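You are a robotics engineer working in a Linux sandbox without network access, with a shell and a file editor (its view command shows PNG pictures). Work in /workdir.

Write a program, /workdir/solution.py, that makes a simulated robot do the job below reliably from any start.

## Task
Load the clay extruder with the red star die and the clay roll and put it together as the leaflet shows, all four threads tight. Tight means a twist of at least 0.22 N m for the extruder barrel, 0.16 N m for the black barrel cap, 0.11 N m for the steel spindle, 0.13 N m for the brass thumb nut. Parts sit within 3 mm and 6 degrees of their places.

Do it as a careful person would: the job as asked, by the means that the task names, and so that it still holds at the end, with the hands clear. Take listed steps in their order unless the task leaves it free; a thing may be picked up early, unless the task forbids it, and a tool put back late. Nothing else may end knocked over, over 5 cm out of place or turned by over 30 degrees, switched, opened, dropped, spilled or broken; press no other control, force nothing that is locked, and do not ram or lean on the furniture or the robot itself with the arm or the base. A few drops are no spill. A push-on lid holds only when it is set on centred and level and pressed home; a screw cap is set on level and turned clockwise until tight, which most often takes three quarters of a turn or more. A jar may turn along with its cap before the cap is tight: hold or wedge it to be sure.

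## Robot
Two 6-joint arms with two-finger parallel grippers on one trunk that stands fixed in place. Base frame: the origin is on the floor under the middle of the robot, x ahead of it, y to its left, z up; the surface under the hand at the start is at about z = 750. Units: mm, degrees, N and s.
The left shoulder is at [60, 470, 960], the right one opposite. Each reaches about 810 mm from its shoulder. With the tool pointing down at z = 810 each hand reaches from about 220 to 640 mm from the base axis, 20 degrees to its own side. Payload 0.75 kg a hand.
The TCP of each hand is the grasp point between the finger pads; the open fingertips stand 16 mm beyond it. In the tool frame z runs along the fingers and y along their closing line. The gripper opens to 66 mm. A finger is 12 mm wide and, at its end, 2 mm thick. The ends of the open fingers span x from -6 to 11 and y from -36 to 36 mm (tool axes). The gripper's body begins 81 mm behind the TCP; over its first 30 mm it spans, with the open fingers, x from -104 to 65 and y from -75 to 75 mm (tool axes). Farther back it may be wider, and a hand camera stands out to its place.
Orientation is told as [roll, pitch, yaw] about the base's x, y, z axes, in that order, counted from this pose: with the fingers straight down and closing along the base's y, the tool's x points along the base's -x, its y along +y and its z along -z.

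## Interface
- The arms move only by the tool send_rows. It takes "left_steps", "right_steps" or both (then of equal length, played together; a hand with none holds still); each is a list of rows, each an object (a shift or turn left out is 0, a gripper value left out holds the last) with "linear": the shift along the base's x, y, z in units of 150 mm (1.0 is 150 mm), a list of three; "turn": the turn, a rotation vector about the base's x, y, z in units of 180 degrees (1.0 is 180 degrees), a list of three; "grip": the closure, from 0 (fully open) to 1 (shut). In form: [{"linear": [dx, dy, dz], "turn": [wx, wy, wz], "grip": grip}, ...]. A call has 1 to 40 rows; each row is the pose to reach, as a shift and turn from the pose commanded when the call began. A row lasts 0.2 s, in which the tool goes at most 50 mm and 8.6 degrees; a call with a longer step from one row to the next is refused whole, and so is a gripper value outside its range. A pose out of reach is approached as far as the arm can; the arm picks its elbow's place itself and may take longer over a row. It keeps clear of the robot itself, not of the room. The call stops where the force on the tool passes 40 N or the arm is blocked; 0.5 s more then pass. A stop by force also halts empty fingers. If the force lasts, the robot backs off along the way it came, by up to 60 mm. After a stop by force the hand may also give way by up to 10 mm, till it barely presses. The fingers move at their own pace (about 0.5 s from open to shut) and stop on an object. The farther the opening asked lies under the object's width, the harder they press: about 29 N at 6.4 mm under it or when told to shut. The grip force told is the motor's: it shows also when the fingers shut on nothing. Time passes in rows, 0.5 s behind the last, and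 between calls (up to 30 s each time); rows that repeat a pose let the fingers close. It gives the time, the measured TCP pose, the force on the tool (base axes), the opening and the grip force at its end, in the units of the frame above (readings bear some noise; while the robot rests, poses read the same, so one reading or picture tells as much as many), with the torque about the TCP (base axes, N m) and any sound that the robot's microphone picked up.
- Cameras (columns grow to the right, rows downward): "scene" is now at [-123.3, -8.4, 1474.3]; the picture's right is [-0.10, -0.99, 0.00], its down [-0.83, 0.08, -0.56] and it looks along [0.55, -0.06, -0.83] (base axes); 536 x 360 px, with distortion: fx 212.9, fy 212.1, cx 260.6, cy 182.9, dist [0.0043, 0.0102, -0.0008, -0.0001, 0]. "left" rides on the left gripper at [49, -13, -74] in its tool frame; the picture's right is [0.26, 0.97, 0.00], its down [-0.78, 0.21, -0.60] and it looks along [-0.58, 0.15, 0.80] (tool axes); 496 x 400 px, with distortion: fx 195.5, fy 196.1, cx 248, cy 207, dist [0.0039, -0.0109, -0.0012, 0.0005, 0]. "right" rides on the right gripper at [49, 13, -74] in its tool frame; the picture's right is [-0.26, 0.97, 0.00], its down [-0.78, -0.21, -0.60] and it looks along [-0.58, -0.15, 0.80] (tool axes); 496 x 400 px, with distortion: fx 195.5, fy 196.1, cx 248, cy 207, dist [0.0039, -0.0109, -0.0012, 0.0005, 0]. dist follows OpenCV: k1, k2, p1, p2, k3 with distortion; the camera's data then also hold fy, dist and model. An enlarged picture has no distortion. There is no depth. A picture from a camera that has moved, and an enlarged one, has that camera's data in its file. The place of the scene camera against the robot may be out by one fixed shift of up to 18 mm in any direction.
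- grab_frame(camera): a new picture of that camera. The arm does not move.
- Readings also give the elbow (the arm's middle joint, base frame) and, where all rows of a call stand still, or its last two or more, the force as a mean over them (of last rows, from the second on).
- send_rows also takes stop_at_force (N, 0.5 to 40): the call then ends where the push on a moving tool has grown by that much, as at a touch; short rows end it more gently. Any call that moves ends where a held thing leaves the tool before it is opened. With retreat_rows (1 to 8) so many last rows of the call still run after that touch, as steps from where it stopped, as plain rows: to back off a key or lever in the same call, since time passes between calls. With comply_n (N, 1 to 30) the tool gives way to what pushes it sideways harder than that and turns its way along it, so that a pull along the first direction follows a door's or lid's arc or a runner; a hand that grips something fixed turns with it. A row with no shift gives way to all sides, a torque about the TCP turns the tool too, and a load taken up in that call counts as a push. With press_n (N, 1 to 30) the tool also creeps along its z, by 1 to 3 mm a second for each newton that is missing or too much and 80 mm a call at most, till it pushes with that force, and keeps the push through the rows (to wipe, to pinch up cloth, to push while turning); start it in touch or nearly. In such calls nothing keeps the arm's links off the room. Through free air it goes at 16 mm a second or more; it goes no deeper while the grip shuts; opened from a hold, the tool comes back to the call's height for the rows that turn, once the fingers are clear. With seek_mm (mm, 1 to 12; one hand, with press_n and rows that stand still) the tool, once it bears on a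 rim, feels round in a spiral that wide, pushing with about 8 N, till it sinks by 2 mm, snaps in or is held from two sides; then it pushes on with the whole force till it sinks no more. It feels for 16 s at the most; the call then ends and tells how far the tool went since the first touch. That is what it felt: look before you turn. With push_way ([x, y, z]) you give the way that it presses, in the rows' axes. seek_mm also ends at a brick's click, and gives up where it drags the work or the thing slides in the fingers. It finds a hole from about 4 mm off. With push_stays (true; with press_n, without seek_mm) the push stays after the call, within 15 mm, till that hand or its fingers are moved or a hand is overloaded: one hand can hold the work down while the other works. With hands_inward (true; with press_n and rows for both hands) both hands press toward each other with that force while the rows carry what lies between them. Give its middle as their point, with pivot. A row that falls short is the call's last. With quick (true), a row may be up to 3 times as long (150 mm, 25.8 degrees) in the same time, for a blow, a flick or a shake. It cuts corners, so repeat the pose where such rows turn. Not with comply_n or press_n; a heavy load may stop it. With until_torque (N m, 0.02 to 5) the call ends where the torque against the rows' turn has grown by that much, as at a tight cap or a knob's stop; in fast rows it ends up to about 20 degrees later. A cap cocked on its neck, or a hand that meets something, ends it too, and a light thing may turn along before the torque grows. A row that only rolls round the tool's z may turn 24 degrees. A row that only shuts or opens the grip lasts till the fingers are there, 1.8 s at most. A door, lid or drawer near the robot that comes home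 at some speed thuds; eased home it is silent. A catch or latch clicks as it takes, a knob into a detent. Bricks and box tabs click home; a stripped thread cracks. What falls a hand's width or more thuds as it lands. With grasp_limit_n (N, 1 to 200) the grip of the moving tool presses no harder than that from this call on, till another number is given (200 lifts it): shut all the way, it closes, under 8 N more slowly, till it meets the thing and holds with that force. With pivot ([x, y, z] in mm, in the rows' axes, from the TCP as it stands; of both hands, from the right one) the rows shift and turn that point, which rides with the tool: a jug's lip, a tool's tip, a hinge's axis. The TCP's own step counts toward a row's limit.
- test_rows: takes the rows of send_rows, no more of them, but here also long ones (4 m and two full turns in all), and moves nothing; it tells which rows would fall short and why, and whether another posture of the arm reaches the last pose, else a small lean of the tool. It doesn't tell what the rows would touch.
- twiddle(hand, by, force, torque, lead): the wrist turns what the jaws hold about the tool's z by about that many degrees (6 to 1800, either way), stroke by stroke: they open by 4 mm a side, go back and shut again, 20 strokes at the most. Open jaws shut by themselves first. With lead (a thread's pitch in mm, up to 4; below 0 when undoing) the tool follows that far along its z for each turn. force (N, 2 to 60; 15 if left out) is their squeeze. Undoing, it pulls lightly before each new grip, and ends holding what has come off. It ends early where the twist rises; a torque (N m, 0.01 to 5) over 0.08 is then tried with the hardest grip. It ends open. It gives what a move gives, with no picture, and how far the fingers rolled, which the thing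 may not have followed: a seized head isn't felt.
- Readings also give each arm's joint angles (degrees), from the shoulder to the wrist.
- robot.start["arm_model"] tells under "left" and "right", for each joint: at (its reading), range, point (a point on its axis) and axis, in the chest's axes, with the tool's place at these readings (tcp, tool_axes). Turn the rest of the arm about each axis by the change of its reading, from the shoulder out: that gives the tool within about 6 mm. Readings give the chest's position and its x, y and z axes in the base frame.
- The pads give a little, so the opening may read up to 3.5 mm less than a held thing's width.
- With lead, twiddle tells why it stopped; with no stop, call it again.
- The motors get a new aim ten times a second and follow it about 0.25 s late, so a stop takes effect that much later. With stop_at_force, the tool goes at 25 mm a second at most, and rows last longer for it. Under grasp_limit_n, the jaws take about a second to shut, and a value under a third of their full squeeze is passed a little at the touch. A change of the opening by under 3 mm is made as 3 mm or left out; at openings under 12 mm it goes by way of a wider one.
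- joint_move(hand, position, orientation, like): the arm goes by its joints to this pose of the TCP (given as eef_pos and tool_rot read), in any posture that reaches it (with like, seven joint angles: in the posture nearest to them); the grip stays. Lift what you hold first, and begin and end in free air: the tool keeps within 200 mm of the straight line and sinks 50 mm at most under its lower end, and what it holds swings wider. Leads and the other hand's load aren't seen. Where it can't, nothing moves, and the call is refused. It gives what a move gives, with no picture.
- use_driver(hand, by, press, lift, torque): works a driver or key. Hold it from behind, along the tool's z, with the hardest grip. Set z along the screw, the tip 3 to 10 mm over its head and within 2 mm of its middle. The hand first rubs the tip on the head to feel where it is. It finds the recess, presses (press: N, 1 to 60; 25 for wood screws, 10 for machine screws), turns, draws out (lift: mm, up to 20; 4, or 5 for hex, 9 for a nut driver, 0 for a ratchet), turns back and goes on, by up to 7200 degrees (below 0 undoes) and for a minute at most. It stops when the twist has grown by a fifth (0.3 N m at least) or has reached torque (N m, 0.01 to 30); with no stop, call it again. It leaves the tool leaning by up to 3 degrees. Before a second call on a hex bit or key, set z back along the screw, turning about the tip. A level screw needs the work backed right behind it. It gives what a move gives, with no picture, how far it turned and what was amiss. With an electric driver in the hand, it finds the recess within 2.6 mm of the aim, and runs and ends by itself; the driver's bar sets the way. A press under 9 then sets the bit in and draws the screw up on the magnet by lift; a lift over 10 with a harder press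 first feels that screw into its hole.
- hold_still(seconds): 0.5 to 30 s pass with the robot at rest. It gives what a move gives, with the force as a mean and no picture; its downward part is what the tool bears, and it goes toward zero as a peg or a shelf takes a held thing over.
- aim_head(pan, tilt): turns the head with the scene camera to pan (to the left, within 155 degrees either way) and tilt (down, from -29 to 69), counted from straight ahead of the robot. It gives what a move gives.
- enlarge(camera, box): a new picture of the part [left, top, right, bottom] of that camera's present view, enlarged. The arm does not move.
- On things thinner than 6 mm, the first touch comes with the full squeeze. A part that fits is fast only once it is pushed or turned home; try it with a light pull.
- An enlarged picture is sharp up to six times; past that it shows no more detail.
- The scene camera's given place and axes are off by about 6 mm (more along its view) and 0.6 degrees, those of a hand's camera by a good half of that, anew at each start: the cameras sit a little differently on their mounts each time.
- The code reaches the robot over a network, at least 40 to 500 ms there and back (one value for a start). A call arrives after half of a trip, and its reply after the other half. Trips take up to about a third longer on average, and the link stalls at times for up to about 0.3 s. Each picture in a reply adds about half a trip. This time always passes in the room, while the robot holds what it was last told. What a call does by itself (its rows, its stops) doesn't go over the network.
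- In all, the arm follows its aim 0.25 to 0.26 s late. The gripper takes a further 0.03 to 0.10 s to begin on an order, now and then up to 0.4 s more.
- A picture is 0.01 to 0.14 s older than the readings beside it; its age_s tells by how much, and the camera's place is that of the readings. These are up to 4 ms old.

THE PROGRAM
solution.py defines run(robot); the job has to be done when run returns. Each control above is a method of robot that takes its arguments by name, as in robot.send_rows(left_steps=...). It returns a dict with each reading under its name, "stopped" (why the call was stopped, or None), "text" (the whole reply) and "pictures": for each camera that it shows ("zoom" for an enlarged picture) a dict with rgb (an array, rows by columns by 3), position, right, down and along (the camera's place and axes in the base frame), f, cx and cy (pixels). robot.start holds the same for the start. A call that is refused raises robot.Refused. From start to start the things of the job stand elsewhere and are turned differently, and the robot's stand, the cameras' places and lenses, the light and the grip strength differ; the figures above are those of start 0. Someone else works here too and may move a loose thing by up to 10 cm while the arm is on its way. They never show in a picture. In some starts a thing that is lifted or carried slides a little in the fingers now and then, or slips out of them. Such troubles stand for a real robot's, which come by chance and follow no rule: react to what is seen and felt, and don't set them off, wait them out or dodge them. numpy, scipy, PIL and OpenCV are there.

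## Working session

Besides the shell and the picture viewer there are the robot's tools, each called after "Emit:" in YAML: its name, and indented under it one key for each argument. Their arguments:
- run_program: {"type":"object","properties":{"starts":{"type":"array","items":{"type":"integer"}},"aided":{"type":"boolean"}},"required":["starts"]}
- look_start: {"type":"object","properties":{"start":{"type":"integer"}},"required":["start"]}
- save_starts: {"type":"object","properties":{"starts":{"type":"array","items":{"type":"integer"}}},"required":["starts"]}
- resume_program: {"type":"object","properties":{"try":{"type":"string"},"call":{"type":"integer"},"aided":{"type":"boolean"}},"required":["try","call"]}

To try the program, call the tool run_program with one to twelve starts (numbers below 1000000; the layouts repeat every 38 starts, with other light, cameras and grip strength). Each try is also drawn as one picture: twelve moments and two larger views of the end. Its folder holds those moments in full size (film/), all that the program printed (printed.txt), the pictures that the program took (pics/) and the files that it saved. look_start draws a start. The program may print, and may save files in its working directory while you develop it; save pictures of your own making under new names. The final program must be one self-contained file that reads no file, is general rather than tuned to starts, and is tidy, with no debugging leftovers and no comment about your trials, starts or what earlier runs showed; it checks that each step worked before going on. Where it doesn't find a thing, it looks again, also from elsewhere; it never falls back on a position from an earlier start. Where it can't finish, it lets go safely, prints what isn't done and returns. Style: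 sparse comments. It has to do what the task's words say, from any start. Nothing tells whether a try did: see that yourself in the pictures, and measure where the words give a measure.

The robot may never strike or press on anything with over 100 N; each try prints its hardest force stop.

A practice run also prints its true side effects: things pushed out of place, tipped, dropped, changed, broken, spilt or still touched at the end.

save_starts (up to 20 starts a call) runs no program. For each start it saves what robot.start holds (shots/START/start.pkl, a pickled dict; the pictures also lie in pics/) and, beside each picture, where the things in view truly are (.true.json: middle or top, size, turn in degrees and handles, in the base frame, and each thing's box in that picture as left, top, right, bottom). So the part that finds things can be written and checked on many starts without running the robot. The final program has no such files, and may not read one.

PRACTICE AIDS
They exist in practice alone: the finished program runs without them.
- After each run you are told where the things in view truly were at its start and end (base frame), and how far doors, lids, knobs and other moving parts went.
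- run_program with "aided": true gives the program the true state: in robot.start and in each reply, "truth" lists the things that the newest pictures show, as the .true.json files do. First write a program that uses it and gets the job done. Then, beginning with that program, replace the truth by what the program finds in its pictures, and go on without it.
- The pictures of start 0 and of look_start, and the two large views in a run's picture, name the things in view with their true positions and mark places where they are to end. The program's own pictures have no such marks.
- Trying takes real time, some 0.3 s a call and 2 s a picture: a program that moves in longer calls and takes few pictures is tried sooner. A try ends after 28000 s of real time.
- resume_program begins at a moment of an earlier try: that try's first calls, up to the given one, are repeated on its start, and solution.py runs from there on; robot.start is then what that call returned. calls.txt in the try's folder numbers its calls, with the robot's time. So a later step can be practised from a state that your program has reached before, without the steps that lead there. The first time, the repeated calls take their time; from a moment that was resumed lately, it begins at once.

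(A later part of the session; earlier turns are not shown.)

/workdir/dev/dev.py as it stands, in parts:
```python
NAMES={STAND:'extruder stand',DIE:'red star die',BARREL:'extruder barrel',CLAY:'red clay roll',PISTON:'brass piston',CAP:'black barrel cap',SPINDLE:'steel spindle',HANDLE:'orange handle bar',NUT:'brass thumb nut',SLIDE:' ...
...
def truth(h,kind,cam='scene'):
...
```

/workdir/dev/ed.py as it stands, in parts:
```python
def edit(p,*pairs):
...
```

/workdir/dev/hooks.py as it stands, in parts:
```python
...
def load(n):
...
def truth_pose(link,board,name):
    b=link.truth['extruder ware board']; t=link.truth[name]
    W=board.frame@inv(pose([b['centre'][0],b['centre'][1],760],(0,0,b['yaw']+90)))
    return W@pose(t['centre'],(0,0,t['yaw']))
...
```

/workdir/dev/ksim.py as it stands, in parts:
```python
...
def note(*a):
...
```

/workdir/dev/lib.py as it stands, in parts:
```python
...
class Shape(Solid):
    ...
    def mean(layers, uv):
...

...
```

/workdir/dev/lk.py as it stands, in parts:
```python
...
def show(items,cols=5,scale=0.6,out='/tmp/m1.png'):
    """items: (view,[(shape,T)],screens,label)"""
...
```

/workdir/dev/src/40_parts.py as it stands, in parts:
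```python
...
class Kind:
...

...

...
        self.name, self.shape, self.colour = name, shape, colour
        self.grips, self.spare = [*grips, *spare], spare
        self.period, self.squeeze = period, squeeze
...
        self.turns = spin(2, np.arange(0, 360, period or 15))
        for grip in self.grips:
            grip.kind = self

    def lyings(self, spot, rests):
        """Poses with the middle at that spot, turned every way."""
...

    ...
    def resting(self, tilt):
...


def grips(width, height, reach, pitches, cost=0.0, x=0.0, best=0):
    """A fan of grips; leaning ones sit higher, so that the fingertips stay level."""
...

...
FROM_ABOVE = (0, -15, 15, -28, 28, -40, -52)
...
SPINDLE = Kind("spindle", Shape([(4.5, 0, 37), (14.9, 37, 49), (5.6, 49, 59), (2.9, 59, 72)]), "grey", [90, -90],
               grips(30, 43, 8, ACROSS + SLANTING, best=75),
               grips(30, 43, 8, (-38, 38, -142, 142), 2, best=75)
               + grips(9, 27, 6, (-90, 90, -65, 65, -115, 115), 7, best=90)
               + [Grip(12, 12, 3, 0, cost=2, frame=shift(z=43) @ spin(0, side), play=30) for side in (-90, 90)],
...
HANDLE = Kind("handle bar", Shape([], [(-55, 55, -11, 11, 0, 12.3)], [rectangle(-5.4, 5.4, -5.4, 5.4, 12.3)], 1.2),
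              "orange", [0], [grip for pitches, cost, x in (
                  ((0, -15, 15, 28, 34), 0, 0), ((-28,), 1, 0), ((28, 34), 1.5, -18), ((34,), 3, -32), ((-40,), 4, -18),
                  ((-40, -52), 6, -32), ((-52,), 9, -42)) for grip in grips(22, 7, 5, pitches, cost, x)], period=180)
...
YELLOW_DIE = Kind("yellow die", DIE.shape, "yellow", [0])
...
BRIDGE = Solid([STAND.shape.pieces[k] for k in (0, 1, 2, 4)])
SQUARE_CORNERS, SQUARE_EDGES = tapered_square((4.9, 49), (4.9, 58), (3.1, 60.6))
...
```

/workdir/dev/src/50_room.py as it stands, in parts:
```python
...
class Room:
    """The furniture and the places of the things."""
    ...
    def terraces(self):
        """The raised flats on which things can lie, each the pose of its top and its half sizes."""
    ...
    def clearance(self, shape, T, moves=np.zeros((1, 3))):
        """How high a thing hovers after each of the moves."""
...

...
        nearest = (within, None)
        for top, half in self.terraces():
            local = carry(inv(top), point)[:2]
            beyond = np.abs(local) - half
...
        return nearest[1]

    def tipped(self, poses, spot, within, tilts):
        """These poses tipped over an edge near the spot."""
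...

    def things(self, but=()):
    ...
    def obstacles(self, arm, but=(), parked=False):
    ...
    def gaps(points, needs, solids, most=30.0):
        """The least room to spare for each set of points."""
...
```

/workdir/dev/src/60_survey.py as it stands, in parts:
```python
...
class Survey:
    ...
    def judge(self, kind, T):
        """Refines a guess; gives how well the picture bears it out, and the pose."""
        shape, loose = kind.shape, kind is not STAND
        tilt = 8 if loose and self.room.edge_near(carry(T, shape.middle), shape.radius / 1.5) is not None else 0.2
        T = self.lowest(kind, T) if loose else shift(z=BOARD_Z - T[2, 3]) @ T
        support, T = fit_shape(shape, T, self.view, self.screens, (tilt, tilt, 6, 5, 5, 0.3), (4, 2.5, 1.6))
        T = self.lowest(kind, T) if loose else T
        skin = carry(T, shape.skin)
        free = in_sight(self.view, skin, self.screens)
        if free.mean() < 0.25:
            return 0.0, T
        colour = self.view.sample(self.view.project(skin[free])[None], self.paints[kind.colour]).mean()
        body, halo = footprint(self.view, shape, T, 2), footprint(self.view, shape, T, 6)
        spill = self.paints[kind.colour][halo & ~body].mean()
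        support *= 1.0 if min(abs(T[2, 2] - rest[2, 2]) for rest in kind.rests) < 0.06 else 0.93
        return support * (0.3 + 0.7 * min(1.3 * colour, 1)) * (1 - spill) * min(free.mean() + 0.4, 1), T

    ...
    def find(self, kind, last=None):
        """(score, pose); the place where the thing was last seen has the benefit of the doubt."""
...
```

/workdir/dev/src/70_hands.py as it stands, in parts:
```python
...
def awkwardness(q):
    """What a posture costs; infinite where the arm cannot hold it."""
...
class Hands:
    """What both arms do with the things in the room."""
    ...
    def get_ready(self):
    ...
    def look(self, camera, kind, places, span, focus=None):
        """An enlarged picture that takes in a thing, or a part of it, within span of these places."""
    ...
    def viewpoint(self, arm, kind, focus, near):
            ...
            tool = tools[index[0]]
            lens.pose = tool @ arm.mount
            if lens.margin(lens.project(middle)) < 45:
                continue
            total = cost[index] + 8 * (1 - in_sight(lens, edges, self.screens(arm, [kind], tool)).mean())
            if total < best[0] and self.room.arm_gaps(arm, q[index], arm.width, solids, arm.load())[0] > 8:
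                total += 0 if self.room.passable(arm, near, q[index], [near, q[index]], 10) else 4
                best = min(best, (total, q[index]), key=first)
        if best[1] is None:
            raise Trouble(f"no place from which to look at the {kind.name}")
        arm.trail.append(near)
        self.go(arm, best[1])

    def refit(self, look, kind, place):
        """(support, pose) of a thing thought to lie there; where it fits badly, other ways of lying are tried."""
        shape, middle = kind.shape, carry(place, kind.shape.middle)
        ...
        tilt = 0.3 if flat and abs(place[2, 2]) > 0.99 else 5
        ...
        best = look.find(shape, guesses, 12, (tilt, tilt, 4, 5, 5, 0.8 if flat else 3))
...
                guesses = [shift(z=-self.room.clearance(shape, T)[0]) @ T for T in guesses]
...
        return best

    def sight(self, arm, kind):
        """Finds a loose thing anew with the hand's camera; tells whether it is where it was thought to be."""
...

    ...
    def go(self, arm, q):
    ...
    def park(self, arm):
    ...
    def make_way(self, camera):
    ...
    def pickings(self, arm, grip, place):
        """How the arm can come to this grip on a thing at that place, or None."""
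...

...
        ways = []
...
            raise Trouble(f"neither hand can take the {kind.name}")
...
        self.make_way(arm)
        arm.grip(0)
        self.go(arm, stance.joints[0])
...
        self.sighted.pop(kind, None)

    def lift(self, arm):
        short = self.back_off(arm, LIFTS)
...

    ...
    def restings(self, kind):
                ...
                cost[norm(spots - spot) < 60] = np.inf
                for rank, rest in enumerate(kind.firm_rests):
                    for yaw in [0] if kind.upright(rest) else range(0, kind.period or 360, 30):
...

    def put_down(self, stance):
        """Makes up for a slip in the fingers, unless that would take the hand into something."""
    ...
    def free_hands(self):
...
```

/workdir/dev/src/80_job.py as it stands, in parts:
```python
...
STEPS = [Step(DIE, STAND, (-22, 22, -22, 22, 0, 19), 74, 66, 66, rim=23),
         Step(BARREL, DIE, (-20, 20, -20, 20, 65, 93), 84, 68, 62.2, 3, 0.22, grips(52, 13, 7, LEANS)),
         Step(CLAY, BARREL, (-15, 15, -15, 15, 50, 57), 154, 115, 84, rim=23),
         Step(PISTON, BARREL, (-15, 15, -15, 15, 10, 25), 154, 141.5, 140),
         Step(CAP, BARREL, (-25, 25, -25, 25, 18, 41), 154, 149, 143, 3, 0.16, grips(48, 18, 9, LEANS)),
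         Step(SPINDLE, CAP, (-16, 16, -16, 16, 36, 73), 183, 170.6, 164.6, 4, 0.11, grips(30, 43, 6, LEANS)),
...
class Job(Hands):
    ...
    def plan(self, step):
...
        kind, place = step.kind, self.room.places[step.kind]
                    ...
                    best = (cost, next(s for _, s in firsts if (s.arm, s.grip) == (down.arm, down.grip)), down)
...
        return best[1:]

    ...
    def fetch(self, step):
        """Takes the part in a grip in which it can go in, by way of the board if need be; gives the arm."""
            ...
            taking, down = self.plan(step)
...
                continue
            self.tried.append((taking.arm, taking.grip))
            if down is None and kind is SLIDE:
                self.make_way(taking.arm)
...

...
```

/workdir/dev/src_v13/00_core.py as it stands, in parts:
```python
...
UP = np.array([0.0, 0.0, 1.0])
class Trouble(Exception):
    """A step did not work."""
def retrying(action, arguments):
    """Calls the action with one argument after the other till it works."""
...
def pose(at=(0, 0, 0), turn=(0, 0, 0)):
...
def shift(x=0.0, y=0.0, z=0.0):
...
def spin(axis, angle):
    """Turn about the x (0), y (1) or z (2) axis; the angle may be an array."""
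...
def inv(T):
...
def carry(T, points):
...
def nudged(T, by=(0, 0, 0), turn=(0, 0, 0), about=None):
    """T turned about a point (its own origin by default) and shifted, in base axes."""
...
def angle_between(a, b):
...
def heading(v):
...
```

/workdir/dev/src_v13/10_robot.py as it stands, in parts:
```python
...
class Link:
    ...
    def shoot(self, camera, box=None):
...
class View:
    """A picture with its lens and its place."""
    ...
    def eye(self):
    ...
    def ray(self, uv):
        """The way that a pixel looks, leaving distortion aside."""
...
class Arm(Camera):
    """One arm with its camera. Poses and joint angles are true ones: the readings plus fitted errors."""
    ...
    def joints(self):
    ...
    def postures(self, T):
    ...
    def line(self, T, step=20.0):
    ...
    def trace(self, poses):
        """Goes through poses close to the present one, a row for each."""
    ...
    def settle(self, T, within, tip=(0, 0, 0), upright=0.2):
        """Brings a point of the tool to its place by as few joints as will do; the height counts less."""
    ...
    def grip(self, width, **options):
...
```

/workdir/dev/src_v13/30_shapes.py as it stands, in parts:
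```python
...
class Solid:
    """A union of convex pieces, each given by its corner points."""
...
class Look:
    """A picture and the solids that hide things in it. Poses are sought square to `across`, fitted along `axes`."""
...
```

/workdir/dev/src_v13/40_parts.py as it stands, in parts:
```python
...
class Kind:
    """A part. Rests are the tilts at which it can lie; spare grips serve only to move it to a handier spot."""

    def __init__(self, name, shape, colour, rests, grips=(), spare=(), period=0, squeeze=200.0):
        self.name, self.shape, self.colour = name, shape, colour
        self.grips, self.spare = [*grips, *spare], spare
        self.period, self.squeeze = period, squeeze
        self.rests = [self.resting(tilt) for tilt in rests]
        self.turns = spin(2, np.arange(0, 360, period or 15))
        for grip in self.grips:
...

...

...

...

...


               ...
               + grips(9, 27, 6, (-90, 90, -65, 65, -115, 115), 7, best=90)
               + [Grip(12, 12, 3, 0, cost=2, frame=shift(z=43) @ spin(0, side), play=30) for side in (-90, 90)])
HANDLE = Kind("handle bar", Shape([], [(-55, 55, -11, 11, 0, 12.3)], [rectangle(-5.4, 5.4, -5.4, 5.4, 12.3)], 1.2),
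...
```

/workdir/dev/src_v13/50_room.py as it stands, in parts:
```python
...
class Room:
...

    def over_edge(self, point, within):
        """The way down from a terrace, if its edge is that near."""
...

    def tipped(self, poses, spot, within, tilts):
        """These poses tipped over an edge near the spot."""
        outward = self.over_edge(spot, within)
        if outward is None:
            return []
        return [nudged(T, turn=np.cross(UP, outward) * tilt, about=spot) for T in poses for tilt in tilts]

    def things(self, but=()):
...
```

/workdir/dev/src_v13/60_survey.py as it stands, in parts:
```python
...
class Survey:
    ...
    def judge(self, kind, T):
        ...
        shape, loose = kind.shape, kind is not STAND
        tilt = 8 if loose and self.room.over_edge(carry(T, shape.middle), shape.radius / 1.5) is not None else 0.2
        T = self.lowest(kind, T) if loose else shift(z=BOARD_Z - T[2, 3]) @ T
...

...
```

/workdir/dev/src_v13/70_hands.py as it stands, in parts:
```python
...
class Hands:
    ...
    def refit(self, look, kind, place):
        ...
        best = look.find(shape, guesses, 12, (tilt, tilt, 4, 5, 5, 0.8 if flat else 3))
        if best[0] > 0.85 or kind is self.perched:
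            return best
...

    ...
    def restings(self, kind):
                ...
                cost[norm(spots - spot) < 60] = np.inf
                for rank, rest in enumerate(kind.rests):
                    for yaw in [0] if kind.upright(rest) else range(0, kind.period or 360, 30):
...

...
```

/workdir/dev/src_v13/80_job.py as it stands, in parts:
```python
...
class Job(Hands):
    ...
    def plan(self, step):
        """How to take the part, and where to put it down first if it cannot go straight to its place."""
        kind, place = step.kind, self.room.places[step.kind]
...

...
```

View /tmp/m1.png

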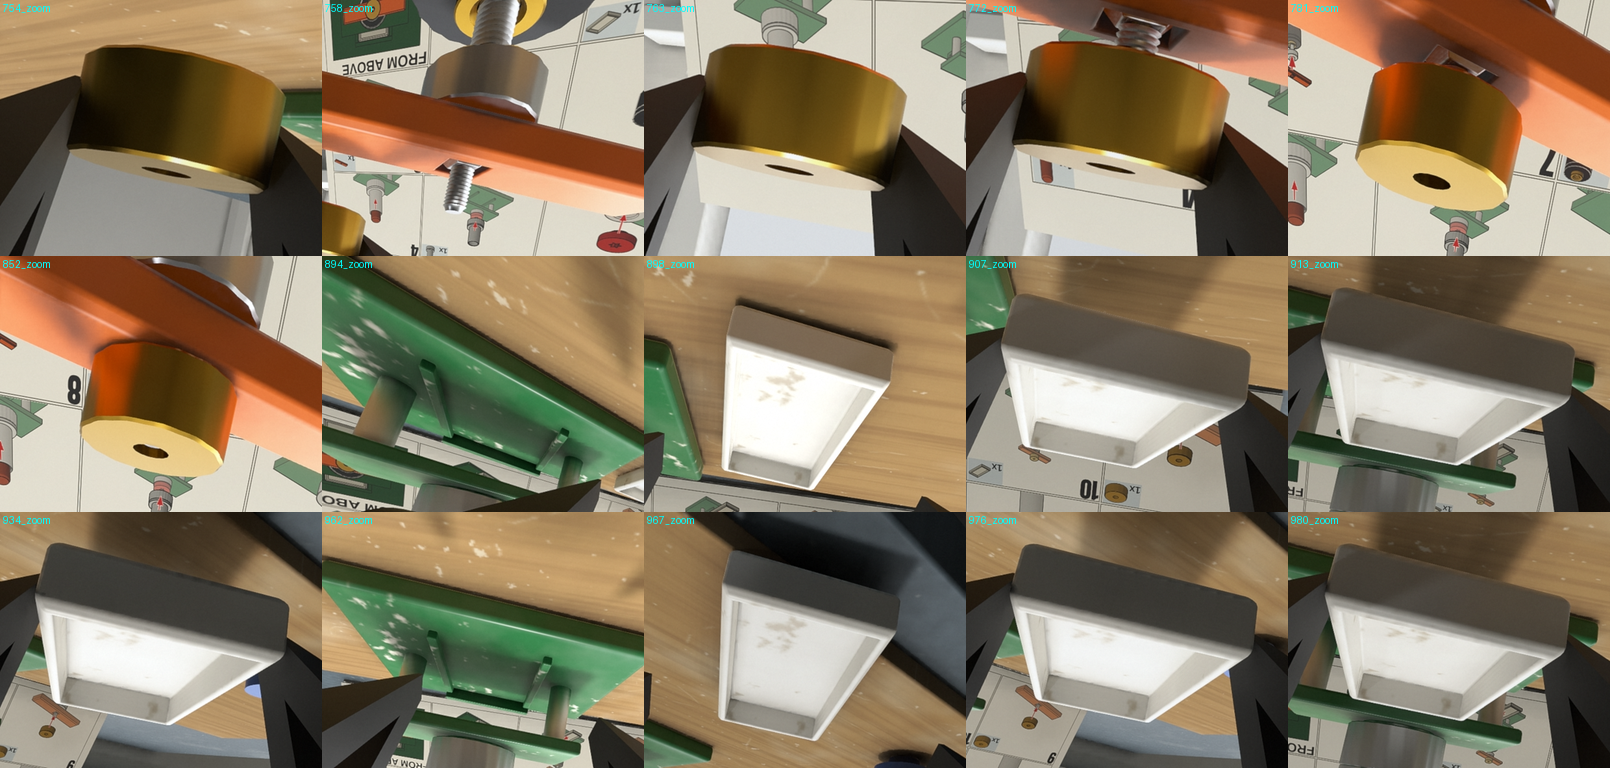

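```bash
cd /workdir/dev; grep -n "over_edge\|\.rests" src/*.py | cut -c1-180; python3 - <<'E'
from ed import edit
edit('50_room.py',
(('    def over_edge(self','    def tipped('),'''    def edge_near(self, point, within):
        """A pose on the nearest edge of a terrace with its x toward the drop, if an edge is that near."""
        nearest = (within, None)
        for top, half in self.terraces():
            local = carry(inv(top), point)[:2]
            beyond = np.abs(local) - half
            outward = np.sign(local) * np.eye(2)[beyond.argmax()]
            edge = top @ shift(*(local - beyond.max() * outward)) @ spin(2, heading(outward))
            nearest = min(nearest, (abs(beyond.max()), edge), key=first)
        return nearest[1]

'''),
('''        outward = self.over_edge(spot, within)
        if outward is None:
            return []
        return [nudged(T, turn=np.cross(UP, outward) * tilt, about=spot) for T in poses for tilt in tilts]
''','''        edge = self.edge_near(spot, within)
        return [] if edge is None else [nudged(T, turn=edge[:3, 1] * tilt, about=spot) for T in poses for tilt in tilts]
'''))
edit('60_survey.py',('self.room.over_edge(','self.room.edge_near('))
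edit('40_parts.py',
('''    """A part. Rests are the tilts at which it can lie; spare grips serve only to move it to a handier spot."""

    def __init__(self, name, shape, colour, rests, grips=(), spare=(), period=0, squeeze=200.0):
''','''    """A part. Rests are the tilts at which it lies, shaky ones those at which it may land after a fall.

    Spare grips serve only to move it to a handier spot."""

    def __init__(self, name, shape, colour, rests, grips=(), spare=(), period=0, squeeze=200.0, shaky=()):
'''),
('''        self.rests = [self.resting(tilt) for tilt in rests]
''','''        self.rests = [self.resting(tilt) for tilt in (*rests, *shaky)]
        self.firm_rests = self.rests[:len(rests)]
'''),
('''play=30) for side in (-90, 90)])''','''play=30) for side in (-90, 90)],
               shaky=(117.5, 74.5))'''),
('''BRIDGE = Solid(''','''BLADES = grips(0, 0, 0, FROM_ABOVE)
BRIDGE = Solid('''))
edit('70_hands.py',
('self.room.over_edge(','self.room.edge_near('),
('enumerate(kind.rests)','enumerate(kind.firm_rests)'),
(('''        if best[0] > 0.85 or kind is self.perched:''','''    def sight(self'''),'''        propped = [kind.resting(tilt) for tilt in range(12, 180, 13)]
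        for rests, tips, enough, least in ((kind.rests, (-9, 8, 16, 25, 35, 46), 0.85, 0.6), (propped, (), 0.55, 0.7)):
            if best[0] < enough and kind is not self.perched:
                guesses = kind.lyings(middle, rests)
                guesses += self.room.tipped(guesses, middle, shape.radius + 5, tips)
                guesses = [shift(z=-self.room.clearance(shape, T)[0]) @ T for T in guesses]
                other = look.find(shape, guesses, 15, (5, 5, 5, 5, 5, 1 if flat else 2))
                best = other if other[0] > max(best[0] + 0.1, least) else best
        return best

'''),
('''    def lift(self, arm):''','''    def scrape_clear(self, kind):
        """Draws a thing away from an edge under which it lies too close for a finger."""
        edge = self.room.edge_near(carry(self.room.places[kind], kind.shape.middle), kind.shape.radius)
        ways = []
        for arm, blade in itertools.product(self.arms, () if edge is None else BLADES):
            paths = [[edge @ shift(x, 0, z) @ turn @ blade.tool for x, z in ((-14, 30), (-14, 2), (10, 2))]
                     for turn in spin(2, np.arange(0, 360, 30))]
            ways.append(self.stance(arm, blade, np.array(paths), self.room.obstacles(arm, [kind], True), blade.cost))
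        if not any(ways):
            raise Trouble(f"neither hand can take the {kind.name}")
        stance = min(filter(None, ways), key=lambda way: way.cost)
        arm, tool = stance.arm, stance.tools[1]
        self.make_way(arm)
        arm.grip(0)
        self.go(arm, stance.joints[0])
        arm.settle(nudged(tool, 4 * UP), 1.5, upright=0.6)
        stroke = [(0, 0), (0, -3), (0, -6), *((x, -6) for x in range(0, 25, 2)), (24, -6), (19, 5), (14, 20), (14, 35)]
        arm.trace([nudged(tool, x * edge[:3, 0] + z * UP) for x, z in stroke])
        arm.grip(Arm.OPEN)
        self.sighted.pop(kind, None)

    def lift(self, arm):'''))
edit('80_job.py',
('''        """How to take the part, and where to put it down first if it cannot go straight to its place."""''',
'''        """How to take the part, if at all, and where to put it down first if it cannot go straight to its place."""'''),
('''        if best[1] is None:
            raise Trouble(f"neither hand can take the {kind.name}")
        note("plan", kind, best[0], finals[0][0], best[1].arm.name, best[1].grip.pitch, best[1].grip.tool[:3, 3], best[2] and best[2].tools[-1][:3, 3])
''','''        note("plan", kind, best[0], finals[0][0], *((best[1].arm.name, best[1].grip.pitch, best[1].grip.tool[:3, 3]) if best[1] else ()), best[2] and best[2].tools[-1][:3, 3])
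'''),
('''            self.tried.append((taking.arm, taking.grip))
''','''            if taking is None:
                self.scrape_clear(kind)
                continue
            self.tried.append((taking.arm, taking.grip))
'''))
E
cat ed.py; sed -n '/def refit/,/def sight/p' src/70_hands.py; sed -n '/def edge_near/,/def things/p' src/50_room.py
```

```text
src/40_parts.py:37:        self.rests = [self.resting(tilt) for tilt in rests]
src/50_room.py:72:    def over_edge(self, point, within):
src/50_room.py:84:        outward = self.over_edge(spot, within)
src/60_survey.py:121:        tilt = 8 if loose and self.room.over_edge(carry(T, shape.middle), shape.radius / 1.5) is not None else 0.2
src/60_survey.py:132:        support *= 1.0 if min(abs(T[2, 2] - rest[2, 2]) for rest in kind.rests) < 0.06 else 0.93
src/60_survey.py:144:        height = BOARD_Z + carry(kind.rests[0], kind.shape.middle)[2]
src/60_survey.py:158:        for rests, trust in ((kind.rests[:1], 1.0), (kind.rests[1:], 0.88)):
src/70_hands.py:223:        flat = self.room.over_edge(middle, shape.radius + 5) is None and kind is not self.perched
src/70_hands.py:230:        guesses = kind.lyings(middle, kind.rests)
src/70_hands.py:397:                for rank, rest in enumerate(kind.rests):
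def edit(p,*pairs):
    p='/workdir/dev/src/'+p; s=open(p).read()
    for a,b in pairs:
        if isinstance(a,tuple):
            i=s.index(a[0]); j=s.index(a[1],i) if a[1] else len(s); s=s[:i]+b+s[j:]
        else:
            assert s.count(a)==1,(p,a,s.count(a)); s=s.replace(a,b)
    open(p,'w').write(s)
    def refit(self, look, kind, place):
        """(support, pose) of a thing thought to lie there; where it fits badly, other ways of lying are tried."""
        shape, middle = kind.shape, carry(place, kind.shape.middle)
        flat = self.room.edge_near(middle, shape.radius + 5) is None and kind is not self.perched
        tilt = 0.3 if flat and abs(place[2, 2]) > 0.99 else 5
        yaws = (0,) if kind.upright(place) else (0, -3, 3, -6, 6, -10, 10)
        guesses = [nudged(place, turn=(0, 0, yaw), about=middle) for yaw in yaws]
        best = look.find(shape, guesses, 12, (tilt, tilt, 4, 5, 5, 0.8 if flat else 3))
        propped = [kind.resting(tilt) for tilt in range(12, 180, 13)]
        for rests, tips, enough, least in ((kind.rests, (-9, 8, 16, 25, 35, 46), 0.85, 0.6), (propped, (), 0.55, 0.7)):
            if best[0] < enough and kind is not self.perched:
                guesses = kind.lyings(middle, rests)
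                guesses += self.room.tipped(guesses, middle, shape.radius + 5, tips)
                guesses = [shift(z=-self.room.clearance(shape, T)[0]) @ T for T in guesses]
                other = look.find(shape, guesses, 15, (5, 5, 5, 5, 5, 1 if flat else 2))
                best = other if other[0] > max(best[0] + 0.1, least) else best
        return best

    def sight(self, arm, kind):
    def edge_near(self, point, within):
        """A pose on the nearest edge of a terrace with its x toward the drop, if an edge is that near."""
        nearest = (within, None)
        for top, half in self.terraces():
            local = carry(inv(top), point)[:2]
            beyond = np.abs(local) - half
            outward = np.sign(local) * np.eye(2)[beyond.argmax()]
            edge = top @ shift(*(local - beyond.max() * outward)) @ spin(2, heading(outward))
            nearest = min(nearest, (abs(beyond.max()), edge), key=first)
        return nearest[1]

    def tipped(self, poses, spot, within, tilts):
        """These poses tipped over an edge near the spot."""
        edge = self.edge_near(spot, within)
        return [] if edge is None else [nudged(T, turn=edge[:3, 1] * tilt, about=spot) for T in poses for tilt in tilts]

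    def things(self, but=()):
```

```bash
cd /workdir/dev; python3 - <<'E'
from ed import edit
edit('70_hands.py',
(('''        edge = self.room.edge_near(carry(self.room.places[kind], kind.shape.middle), kind.shape.radius)''','''        if not any(ways):'''),
'''        corners, ways = carry(self.room.places[kind], kind.shape.corners), []
        edge = self.room.edge_near(corners.mean(0), kind.shape.radius)
        beyond = np.zeros(1) if edge is None else carry(inv(edge), corners)[:, 0]
        for arm, blade in itertools.product(self.arms, BLADES if beyond.min() < 11 and beyond.mean() > 0 else ()):
            paths = [[edge @ shift(x, 0, z) @ turn @ blade.tool for x, z in ((-14, 30), (-14, 2), (10, 2))]
                     for turn in spin(2, np.arange(0, 360, 30))]
            ways.append(self.stance(arm, blade, np.array(paths), self.room.obstacles(arm, [kind], True), blade.cost))
'''))
E
cat > t21.py <<'E'
def run(robot):
    h=Job(robot); h.get_ready(); step=STEPS[6]
    note('start',truth(h,HANDLE))
    def get(_):
        h.free_hands(); h.tried=[]
        return h.fetch(step)
    arm=retrying(get,range(3)); note('got',truth(h,HANDLE,arm.name))
    for gap in (0,3):
        F=h.board.frame; ways=[]
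        for y in range(-330,331,30):
            P=F@pose((-160-11-13,y,-10),(0,0,90))
            pts=carry(P,HANDLE.shape.corners)[None]
            if h.room.gaps(carry(P,HANDLE.shape.skin)[None],0,h.room.things([HANDLE]),60.)[0]>25:
                s=h.pickings(arm,arm.held,P)
                if s: ways.append((s.cost,s,P))
        _,s,P=min(ways,key=first); h.put_down(s); note('put',truth(h,HANDLE,arm.name))
        tool=P@shift(y=22)@shift(z=4)@BLADES[0].tool
        tool=min((tool,P@shift(y=22)@shift(z=4)@spin(2,180)@BLADES[0].tool),key=lambda T:awkwardness(arm.postures(T)).min())
        arm.grip(0); q=arm.postures(nudged(tool,30*UP)); h.go(arm,q[awkwardness(q).argmin()]); arm.line(tool,5); arm.settle(tool,1.2,upright=0.8)
        arm.trace([nudged(tool,x*F[:3,0]) for x in list(range(0,24-gap,1))+[23-gap]*3]); arm.line(nudged(tool,15*F[:3,0]+30*UP)); h.park(arm)
        h.link.shoot('scene'); b=h.link.truth['extruder ware board']
        note('pushed',truth(h,HANDLE),'gap',carry(inv(F),truth_pose(h.link,h.board,NAMES[HANDLE])[:3,3]))
        h.sighted={}; h.room.places[HANDLE]=P@shift(y=-13)
        arm=retrying(get,range(3)); note('got',truth(h,HANDLE,arm.name))
    h.free_hands()
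_sc=Hands.scrape_clear
def _s(self,kind):
    _sc(self,kind); self.make_way(self.head); note('scraped',truth(self,kind),carry(inv(self.board.frame),truth_pose(self.link,self.board,NAMES[kind])[:3,3]))
Hands.scrape_clear=_s
E
python3 build.py hooks.py dev.py t15.py t21.py
cat > /tmp/sp22.py <<'E'
exec(open('/workdir/dev/lk.py').read())
import json,time
d='/workdir/runs/053_start22/pics/'
class H: pass
h=H(); h.perched=None; h.room=Room(pose((427,83,760),(0,0,-1)),[])
items=[]
for n in (596,620,645,669,694):
    j=json.load(open(d+f'{n}_zoom.json')); j['rgb']=cv2.imread(d+f'{n}_zoom.png')[...,::-1]; v=View(j)
    uv={596:(262,240),620:(255,235),645:(253,245),669:(245,215),694:(265,245)}[n]
    r=v.ray(np.array(uv,float)); m=v.eye+r*(776-v.eye[2])/r[2]
    place=SPINDLE.lyings(m,SPINDLE.rests[:1])[0]; t=time.time()
    s,T=Hands.refit(h,Look(v,[]),SPINDLE,place); print(n,s,angle_between(T[:3,2],UP),time.time()-t)
    items.append((v,[(SPINDLE.shape,T)],[],str(n)))
show(items,5,0.6)
E
python3 /tmp/sp22.py
```

```text
596 0.80819926950467 120.5929898883548 0.6149344444274902
620 0.6953159527478288 119.06552367534731 0.5875391960144043
645 0.7337034656771325 122.51491201758687 0.631810188293457
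669 0.7410661881495022 118.41398904302467 1.5603902339935303
694 0.8416509023268455 121.01182770156576 0.5546672344207764
```

View /tmp/m1.png

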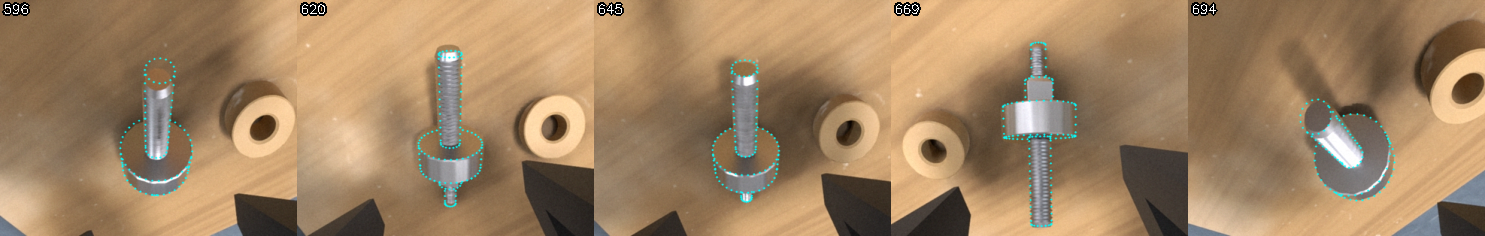

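Emit:
run_program:
  starts: [27,65,4,58]
  aided: true

```text
start 27: the program crashed; ended at 223 s after 183 calls; force stops 0; side effects: ex handle is still touched; picture: runs/054_start27/film.png
truly, at the start (base frame, mm): extruder stand middle [559.0, 0.0, 797.0], turned 89.0 degrees; red star die middle [364.0, 227.0, 769.0], turned -1.0 degrees; red clay roll middle [566.0, 258.0, 788.0], turned -162.0 degrees; brass piston middle [505.0, 329.0, 772.0], turned -150.0 degrees; orange handle bar middle [314.0, -149.0, 760.0], turned 90.0 degrees; white catch slide middle [348.0, 5.0, 768.0], turned 85.0 degrees; extruder barrel middle [402.0, -108.0, 783.0], turned 5.0 degrees; black barrel cap middle [532.0, -128.0, 780.0], turned -54.0 degrees; steel spindle middle [644.0, -301.0, 775.0], turned 14.0 degrees; brass thumb nut middle [329.0, -242.0, 766.0], turned 92.0 degrees; blue round die middle [389.0, 174.0, 769.0], turned -90.0 degrees; extruder ware board middle [485.0, 14.0, 763.0], turned -90.0 degrees; yellow square die middle [389.0, 324.0, 769.0], turned -90.0 degrees
truly, at the end (base frame, mm): extruder stand middle [559.0, 0.0, 797.0], turned 89.0 degrees; red star die middle [364.0, 227.0, 769.0], turned -1.0 degrees; red clay roll middle [566.0, 258.0, 788.0], turned -162.0 degrees; brass piston middle [505.0, 329.0, 772.0], turned -150.0 degrees; orange handle bar middle [520.0, -343.0, 813.0], turned 0.0 degrees; white catch slide middle [348.0, 5.0, 768.0], turned 85.0 degrees; extruder barrel middle [402.0, -109.0, 783.0], turned -19.0 degrees; black barrel cap middle [532.0, -128.0, 780.0], turned -54.0 degrees; steel spindle middle [645.0, -298.0, 775.0], turned 80.0 degrees; brass thumb nut middle [329.0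, -242.0, 766.0], turned 92.0 degrees; yellow square die middle [389.0, 324.0, 769.0], turned -90.0 degrees; extruder ware board middle [485.0, 14.0, 763.0], turned -90.0 degrees; blue round die middle [389.0, 174.0, 769.0], turned -90.0 degrees
Setback: the handle bar is not where it was.
Traceback (most recent call last):
  File "solution.py", line 2530, in run
    _,s,P=min(ways,key=first); h.put_down(s); note('put',truth(h,HANDLE,arm.name))
          ~~~^^^^^^^^^^^^^^^^
ValueError: min() iterable argument is empty

start 65: the program crashed; ended at 193 s after 158 calls; force stops 0; side effects: ex handle is still touched; picture: runs/054_start65/film.png
truly, at the start (base frame, mm): extruder stand middle [559.0, 0.0, 797.0], turned 89.0 degrees; red star die middle [364.0, 227.0, 769.0], turned -1.0 degrees; red clay roll middle [566.0, 258.0, 788.0], turned -162.0 degrees; brass piston middle [505.0, 329.0, 772.0], turned -150.0 degrees; orange handle bar middle [314.0, -149.0, 760.0], turned 90.0 degrees; white catch slide middle [348.0, 5.0, 768.0], turned 85.0 degrees; extruder barrel middle [402.0, -108.0, 783.0], turned 5.0 degrees; black barrel cap middle [532.0, -128.0, 780.0], turned -54.0 degrees; steel spindle middle [644.0, -301.0, 775.0], turned 14.0 degrees; brass thumb nut middle [329.0, -242.0, 766.0], turned 92.0 degrees; blue round die middle [389.0, 174.0, 769.0], turned -90.0 degrees; yellow square die middle [389.0, 324.0, 769.0], turned -90.0 degrees; extruder ware board middle [485.0, 14.0, 763.0], turned -90.0 degrees; extruder leaflet middle [784.0, 57.0, 883.0], turned -89.0 degrees
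truly, at the end (base frame, mm): extruder stand middle [559.0, 0.0, 797.0], turned 89.0 degrees; red star die middle [364.0, 227.0, 769.0], turned -1.0 degrees; red clay roll middle [566.0, 258.0, 788.0], turned -162.0 degrees; brass piston middle [505.0, 329.0, 772.0], turned -150.0 degrees; orange handle bar middle [433.0, -303.0, 814.0], turned -1.0 degrees; white catch slide middle [348.0, 5.0, 768.0], turned 85.0 degrees; extruder barrel middle [401.0, -106.0, 783.0], turned 46.0 degrees; black barrel cap middle [532.0, -128.0, 780.0], turned -54.0 degrees; steel spindle middle [645.0, -298.0, 775.0], turned 80.0 degrees; brass thumb nut middle [329.0, -242.0, 766.0], turned 92.0 degrees; yellow square die middle [389.0, 324.0, 769.0], turned -90.0 degrees; extruder ware board middle [485.0, 14.0, 763.0], turned -90.0 degrees; blue round die middle [389.0, 174.0, 769.0], turned -90.0 degrees
Traceback (most recent call last):
  File "solution.py", line 2530, in run
    _,s,P=min(ways,key=first); h.put_down(s); note('put',truth(h,HANDLE,arm.name))
          ~~~^^^^^^^^^^^^^^^^
ValueError: min() iterable argument is empty

start 4: the program crashed; ended at 155 s after 110 calls; force stops 0; side effects: ex handle is still touched; picture: runs/054_start4/film.png
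truly, at the start (base frame, mm): extruder stand middle [500.0, 30.0, 797.0], turned -90.0 degrees; red star die middle [522.0, 343.0, 769.0], turned -101.0 degrees; red clay roll middle [541.0, 254.0, 788.0], turned 113.0 degrees; brass piston middle [269.0, 239.0, 767.0], turned -92.0 degrees; orange handle bar middle [511.0, -202.0, 766.0], turned -155.0 degrees; white catch slide middle [310.0, 50.0, 768.0], turned 141.0 degrees; extruder barrel middle [449.0, 281.0, 783.0], turned -31.0 degrees; black barrel cap middle [496.0, -323.0, 780.0], turned 31.0 degrees; steel spindle middle [484.0, -83.0, 775.0], turned -37.0 degrees; brass thumb nut middle [389.0, -60.0, 766.0], turned -93.0 degrees; extruder ware board middle [440.0, 30.0, 763.0], turned -90.0 degrees; blue round die middle [345.0, 190.0, 769.0], turned -90.0 degrees; yellow square die middle [345.0, 340.0, 769.0], turned -90.0 degrees; extruder leaflet middle [721.0, -14.0, 883.0], turned -94.0 degrees
truly, at the end (base frame, mm): extruder stand middle [500.0, 30.0, 797.0], turned -90.0 degrees; red star die middle [522.0, 343.0, 769.0], turned -101.0 degrees; red clay roll middle [541.0, 254.0, 788.0], turned 113.0 degrees; brass piston middle [269.0, 239.0, 767.0], turned -92.0 degrees; orange handle bar middle [511.0, -203.0, 816.0], turned -157.0 degrees; white catch slide middle [310.0, 50.0, 768.0], turned 141.0 degrees; extruder barrel middle [449.0, 281.0, 783.0], turned -31.0 degrees; black barrel cap middle [496.0, -323.0, 780.0], turned 31.0 degrees; steel spindle middle [484.0, -83.0, 775.0], turned -34.0 degrees; brass thumb nut middle [389.0, -60.0, 766.0], turned -93.0 degrees; extruder ware board middle [440.0, 30.0, 763.0], turned -90.0 degrees; yellow square die middle [345.0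, 340.0, 769.0], turned -90.0 degrees; extruder leaflet middle [721.0, -14.0, 883.0], turned -94.0 degrees; blue round die middle [345.0, 190.0, 769.0], turned -90.0 degrees
Traceback (most recent call last):
  File "solution.py", line 2530, in run
    _,s,P=min(ways,key=first); h.put_down(s); note('put',truth(h,HANDLE,arm.name))
          ~~~^^^^^^^^^^^^^^^^
ValueError: min() iterable argument is empty

start 58: the program crashed; ended at 347 s after 231 calls; force stops 1, the hardest at 40 N; side effects: none; picture: runs/054_start58/film.png
truly, at the start (base frame, mm): extruder stand middle [550.0, -20.0, 797.0], turned -90.0 degrees; red star die middle [609.0, 270.0, 769.0], turned -10.0 degrees; red clay roll middle [383.0, 225.0, 788.0], turned 117.0 degrees; brass piston middle [586.0, 211.0, 772.0], turned 28.0 degrees; orange handle bar middle [462.0, -328.0, 766.0], turned -67.0 degrees; white catch slide middle [327.0, -165.0, 767.0], turned 2.0 degrees; extruder barrel middle [382.0, -7.0, 783.0], turned 174.0 degrees; black barrel cap middle [542.0, -313.0, 780.0], turned 80.0 degrees; steel spindle middle [668.0, -298.0, 765.0], turned -152.0 degrees; brass thumb nut middle [365.0, -82.0, 766.0], turned 8.0 degrees; blue round die middle [395.0, 140.0, 769.0], turned -90.0 degrees; yellow square die middle [395.0, 290.0, 769.0], turned -90.0 degrees; extruder ware board middle [490.0, -20.0, 763.0], turned -90.0 degrees
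truly, at the end (base frame, mm): extruder stand middle [552.0, -20.0, 797.0], turned -90.0 degrees; red star die middle [610.0, 270.0, 769.0], turned -9.0 degrees; red clay roll middle [384.0, 224.0, 788.0], turned 117.0 degrees; brass piston middle [587.0, 211.0, 772.0], turned 29.0 degrees; orange handle bar middle [303.0, 188.0, 756.0], turned -90.0 degrees; white catch slide middle [321.0, -165.0, 765.0], turned 0.0 degrees; extruder barrel middle [384.0, -8.0, 783.0], turned 178.0 degrees; black barrel cap middle [546.0, -313.0, 780.0], turned 80.0 degrees; steel spindle middle [668.0, -298.0, 765.0], turned -152.0 degrees; brass thumb nut middle [368.0, -83.0, 766.0], turned 9.0 degrees; blue round die middle [396.0, 139.0, 769.0], turned -90.0 degrees; yellow square die middle [395.0, 289.0, 769.0], turned -90.0 degrees; extruder ware board middle [492.0, -20.0, 763.0], turned -90.0 degrees
Setback: the right arm: stopped in row 1 (right hand): the force on the tool passed its limit at 40 N (the readings are from after the stop); the commanded pose is now the measured one.
Setback: the handle bar needs another grip.
Traceback (most recent call last):
  File "solution.py", line 2533, in run
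    arm.grip(0); q=arm.postures(nudged(tool,30*UP)); h.go(arm,q[awkwardness(q).argmin()]); arm.line(tool,5); arm.settle(tool,1.2,upright=0.8)
                                                     ~~~~^^^^^^^^^^^^^^^^^^^^^^^^^^^^^^^^
  File "solution.py", line 1702, in go
    for stop in self.room.route(arm, q):
                ~~~~~~~~~~~~~~~^^^^^^^^
  File "solution.py", line 1194, in route
    if self.passable(arm, *ends, ends, 14):
       ~~~~~~~~~~~~~^^^^^^^^^^^^^^^^^^^^^^
  File "solution.py", line 1186, in passable
    q = np.r_[ends, np.linspace(a, b, int(np.max(np.abs(b - a) / [1.5, 1.5, 1.5, 4, 4, 7])) + 2)]
                                      ~~~^^^^^^^^^^^^^^^^^^^^^^^^^^^^^^^^^^^^^^^^^^^^^^^^^^
ValueError: cannot convert float NaN to integer
```

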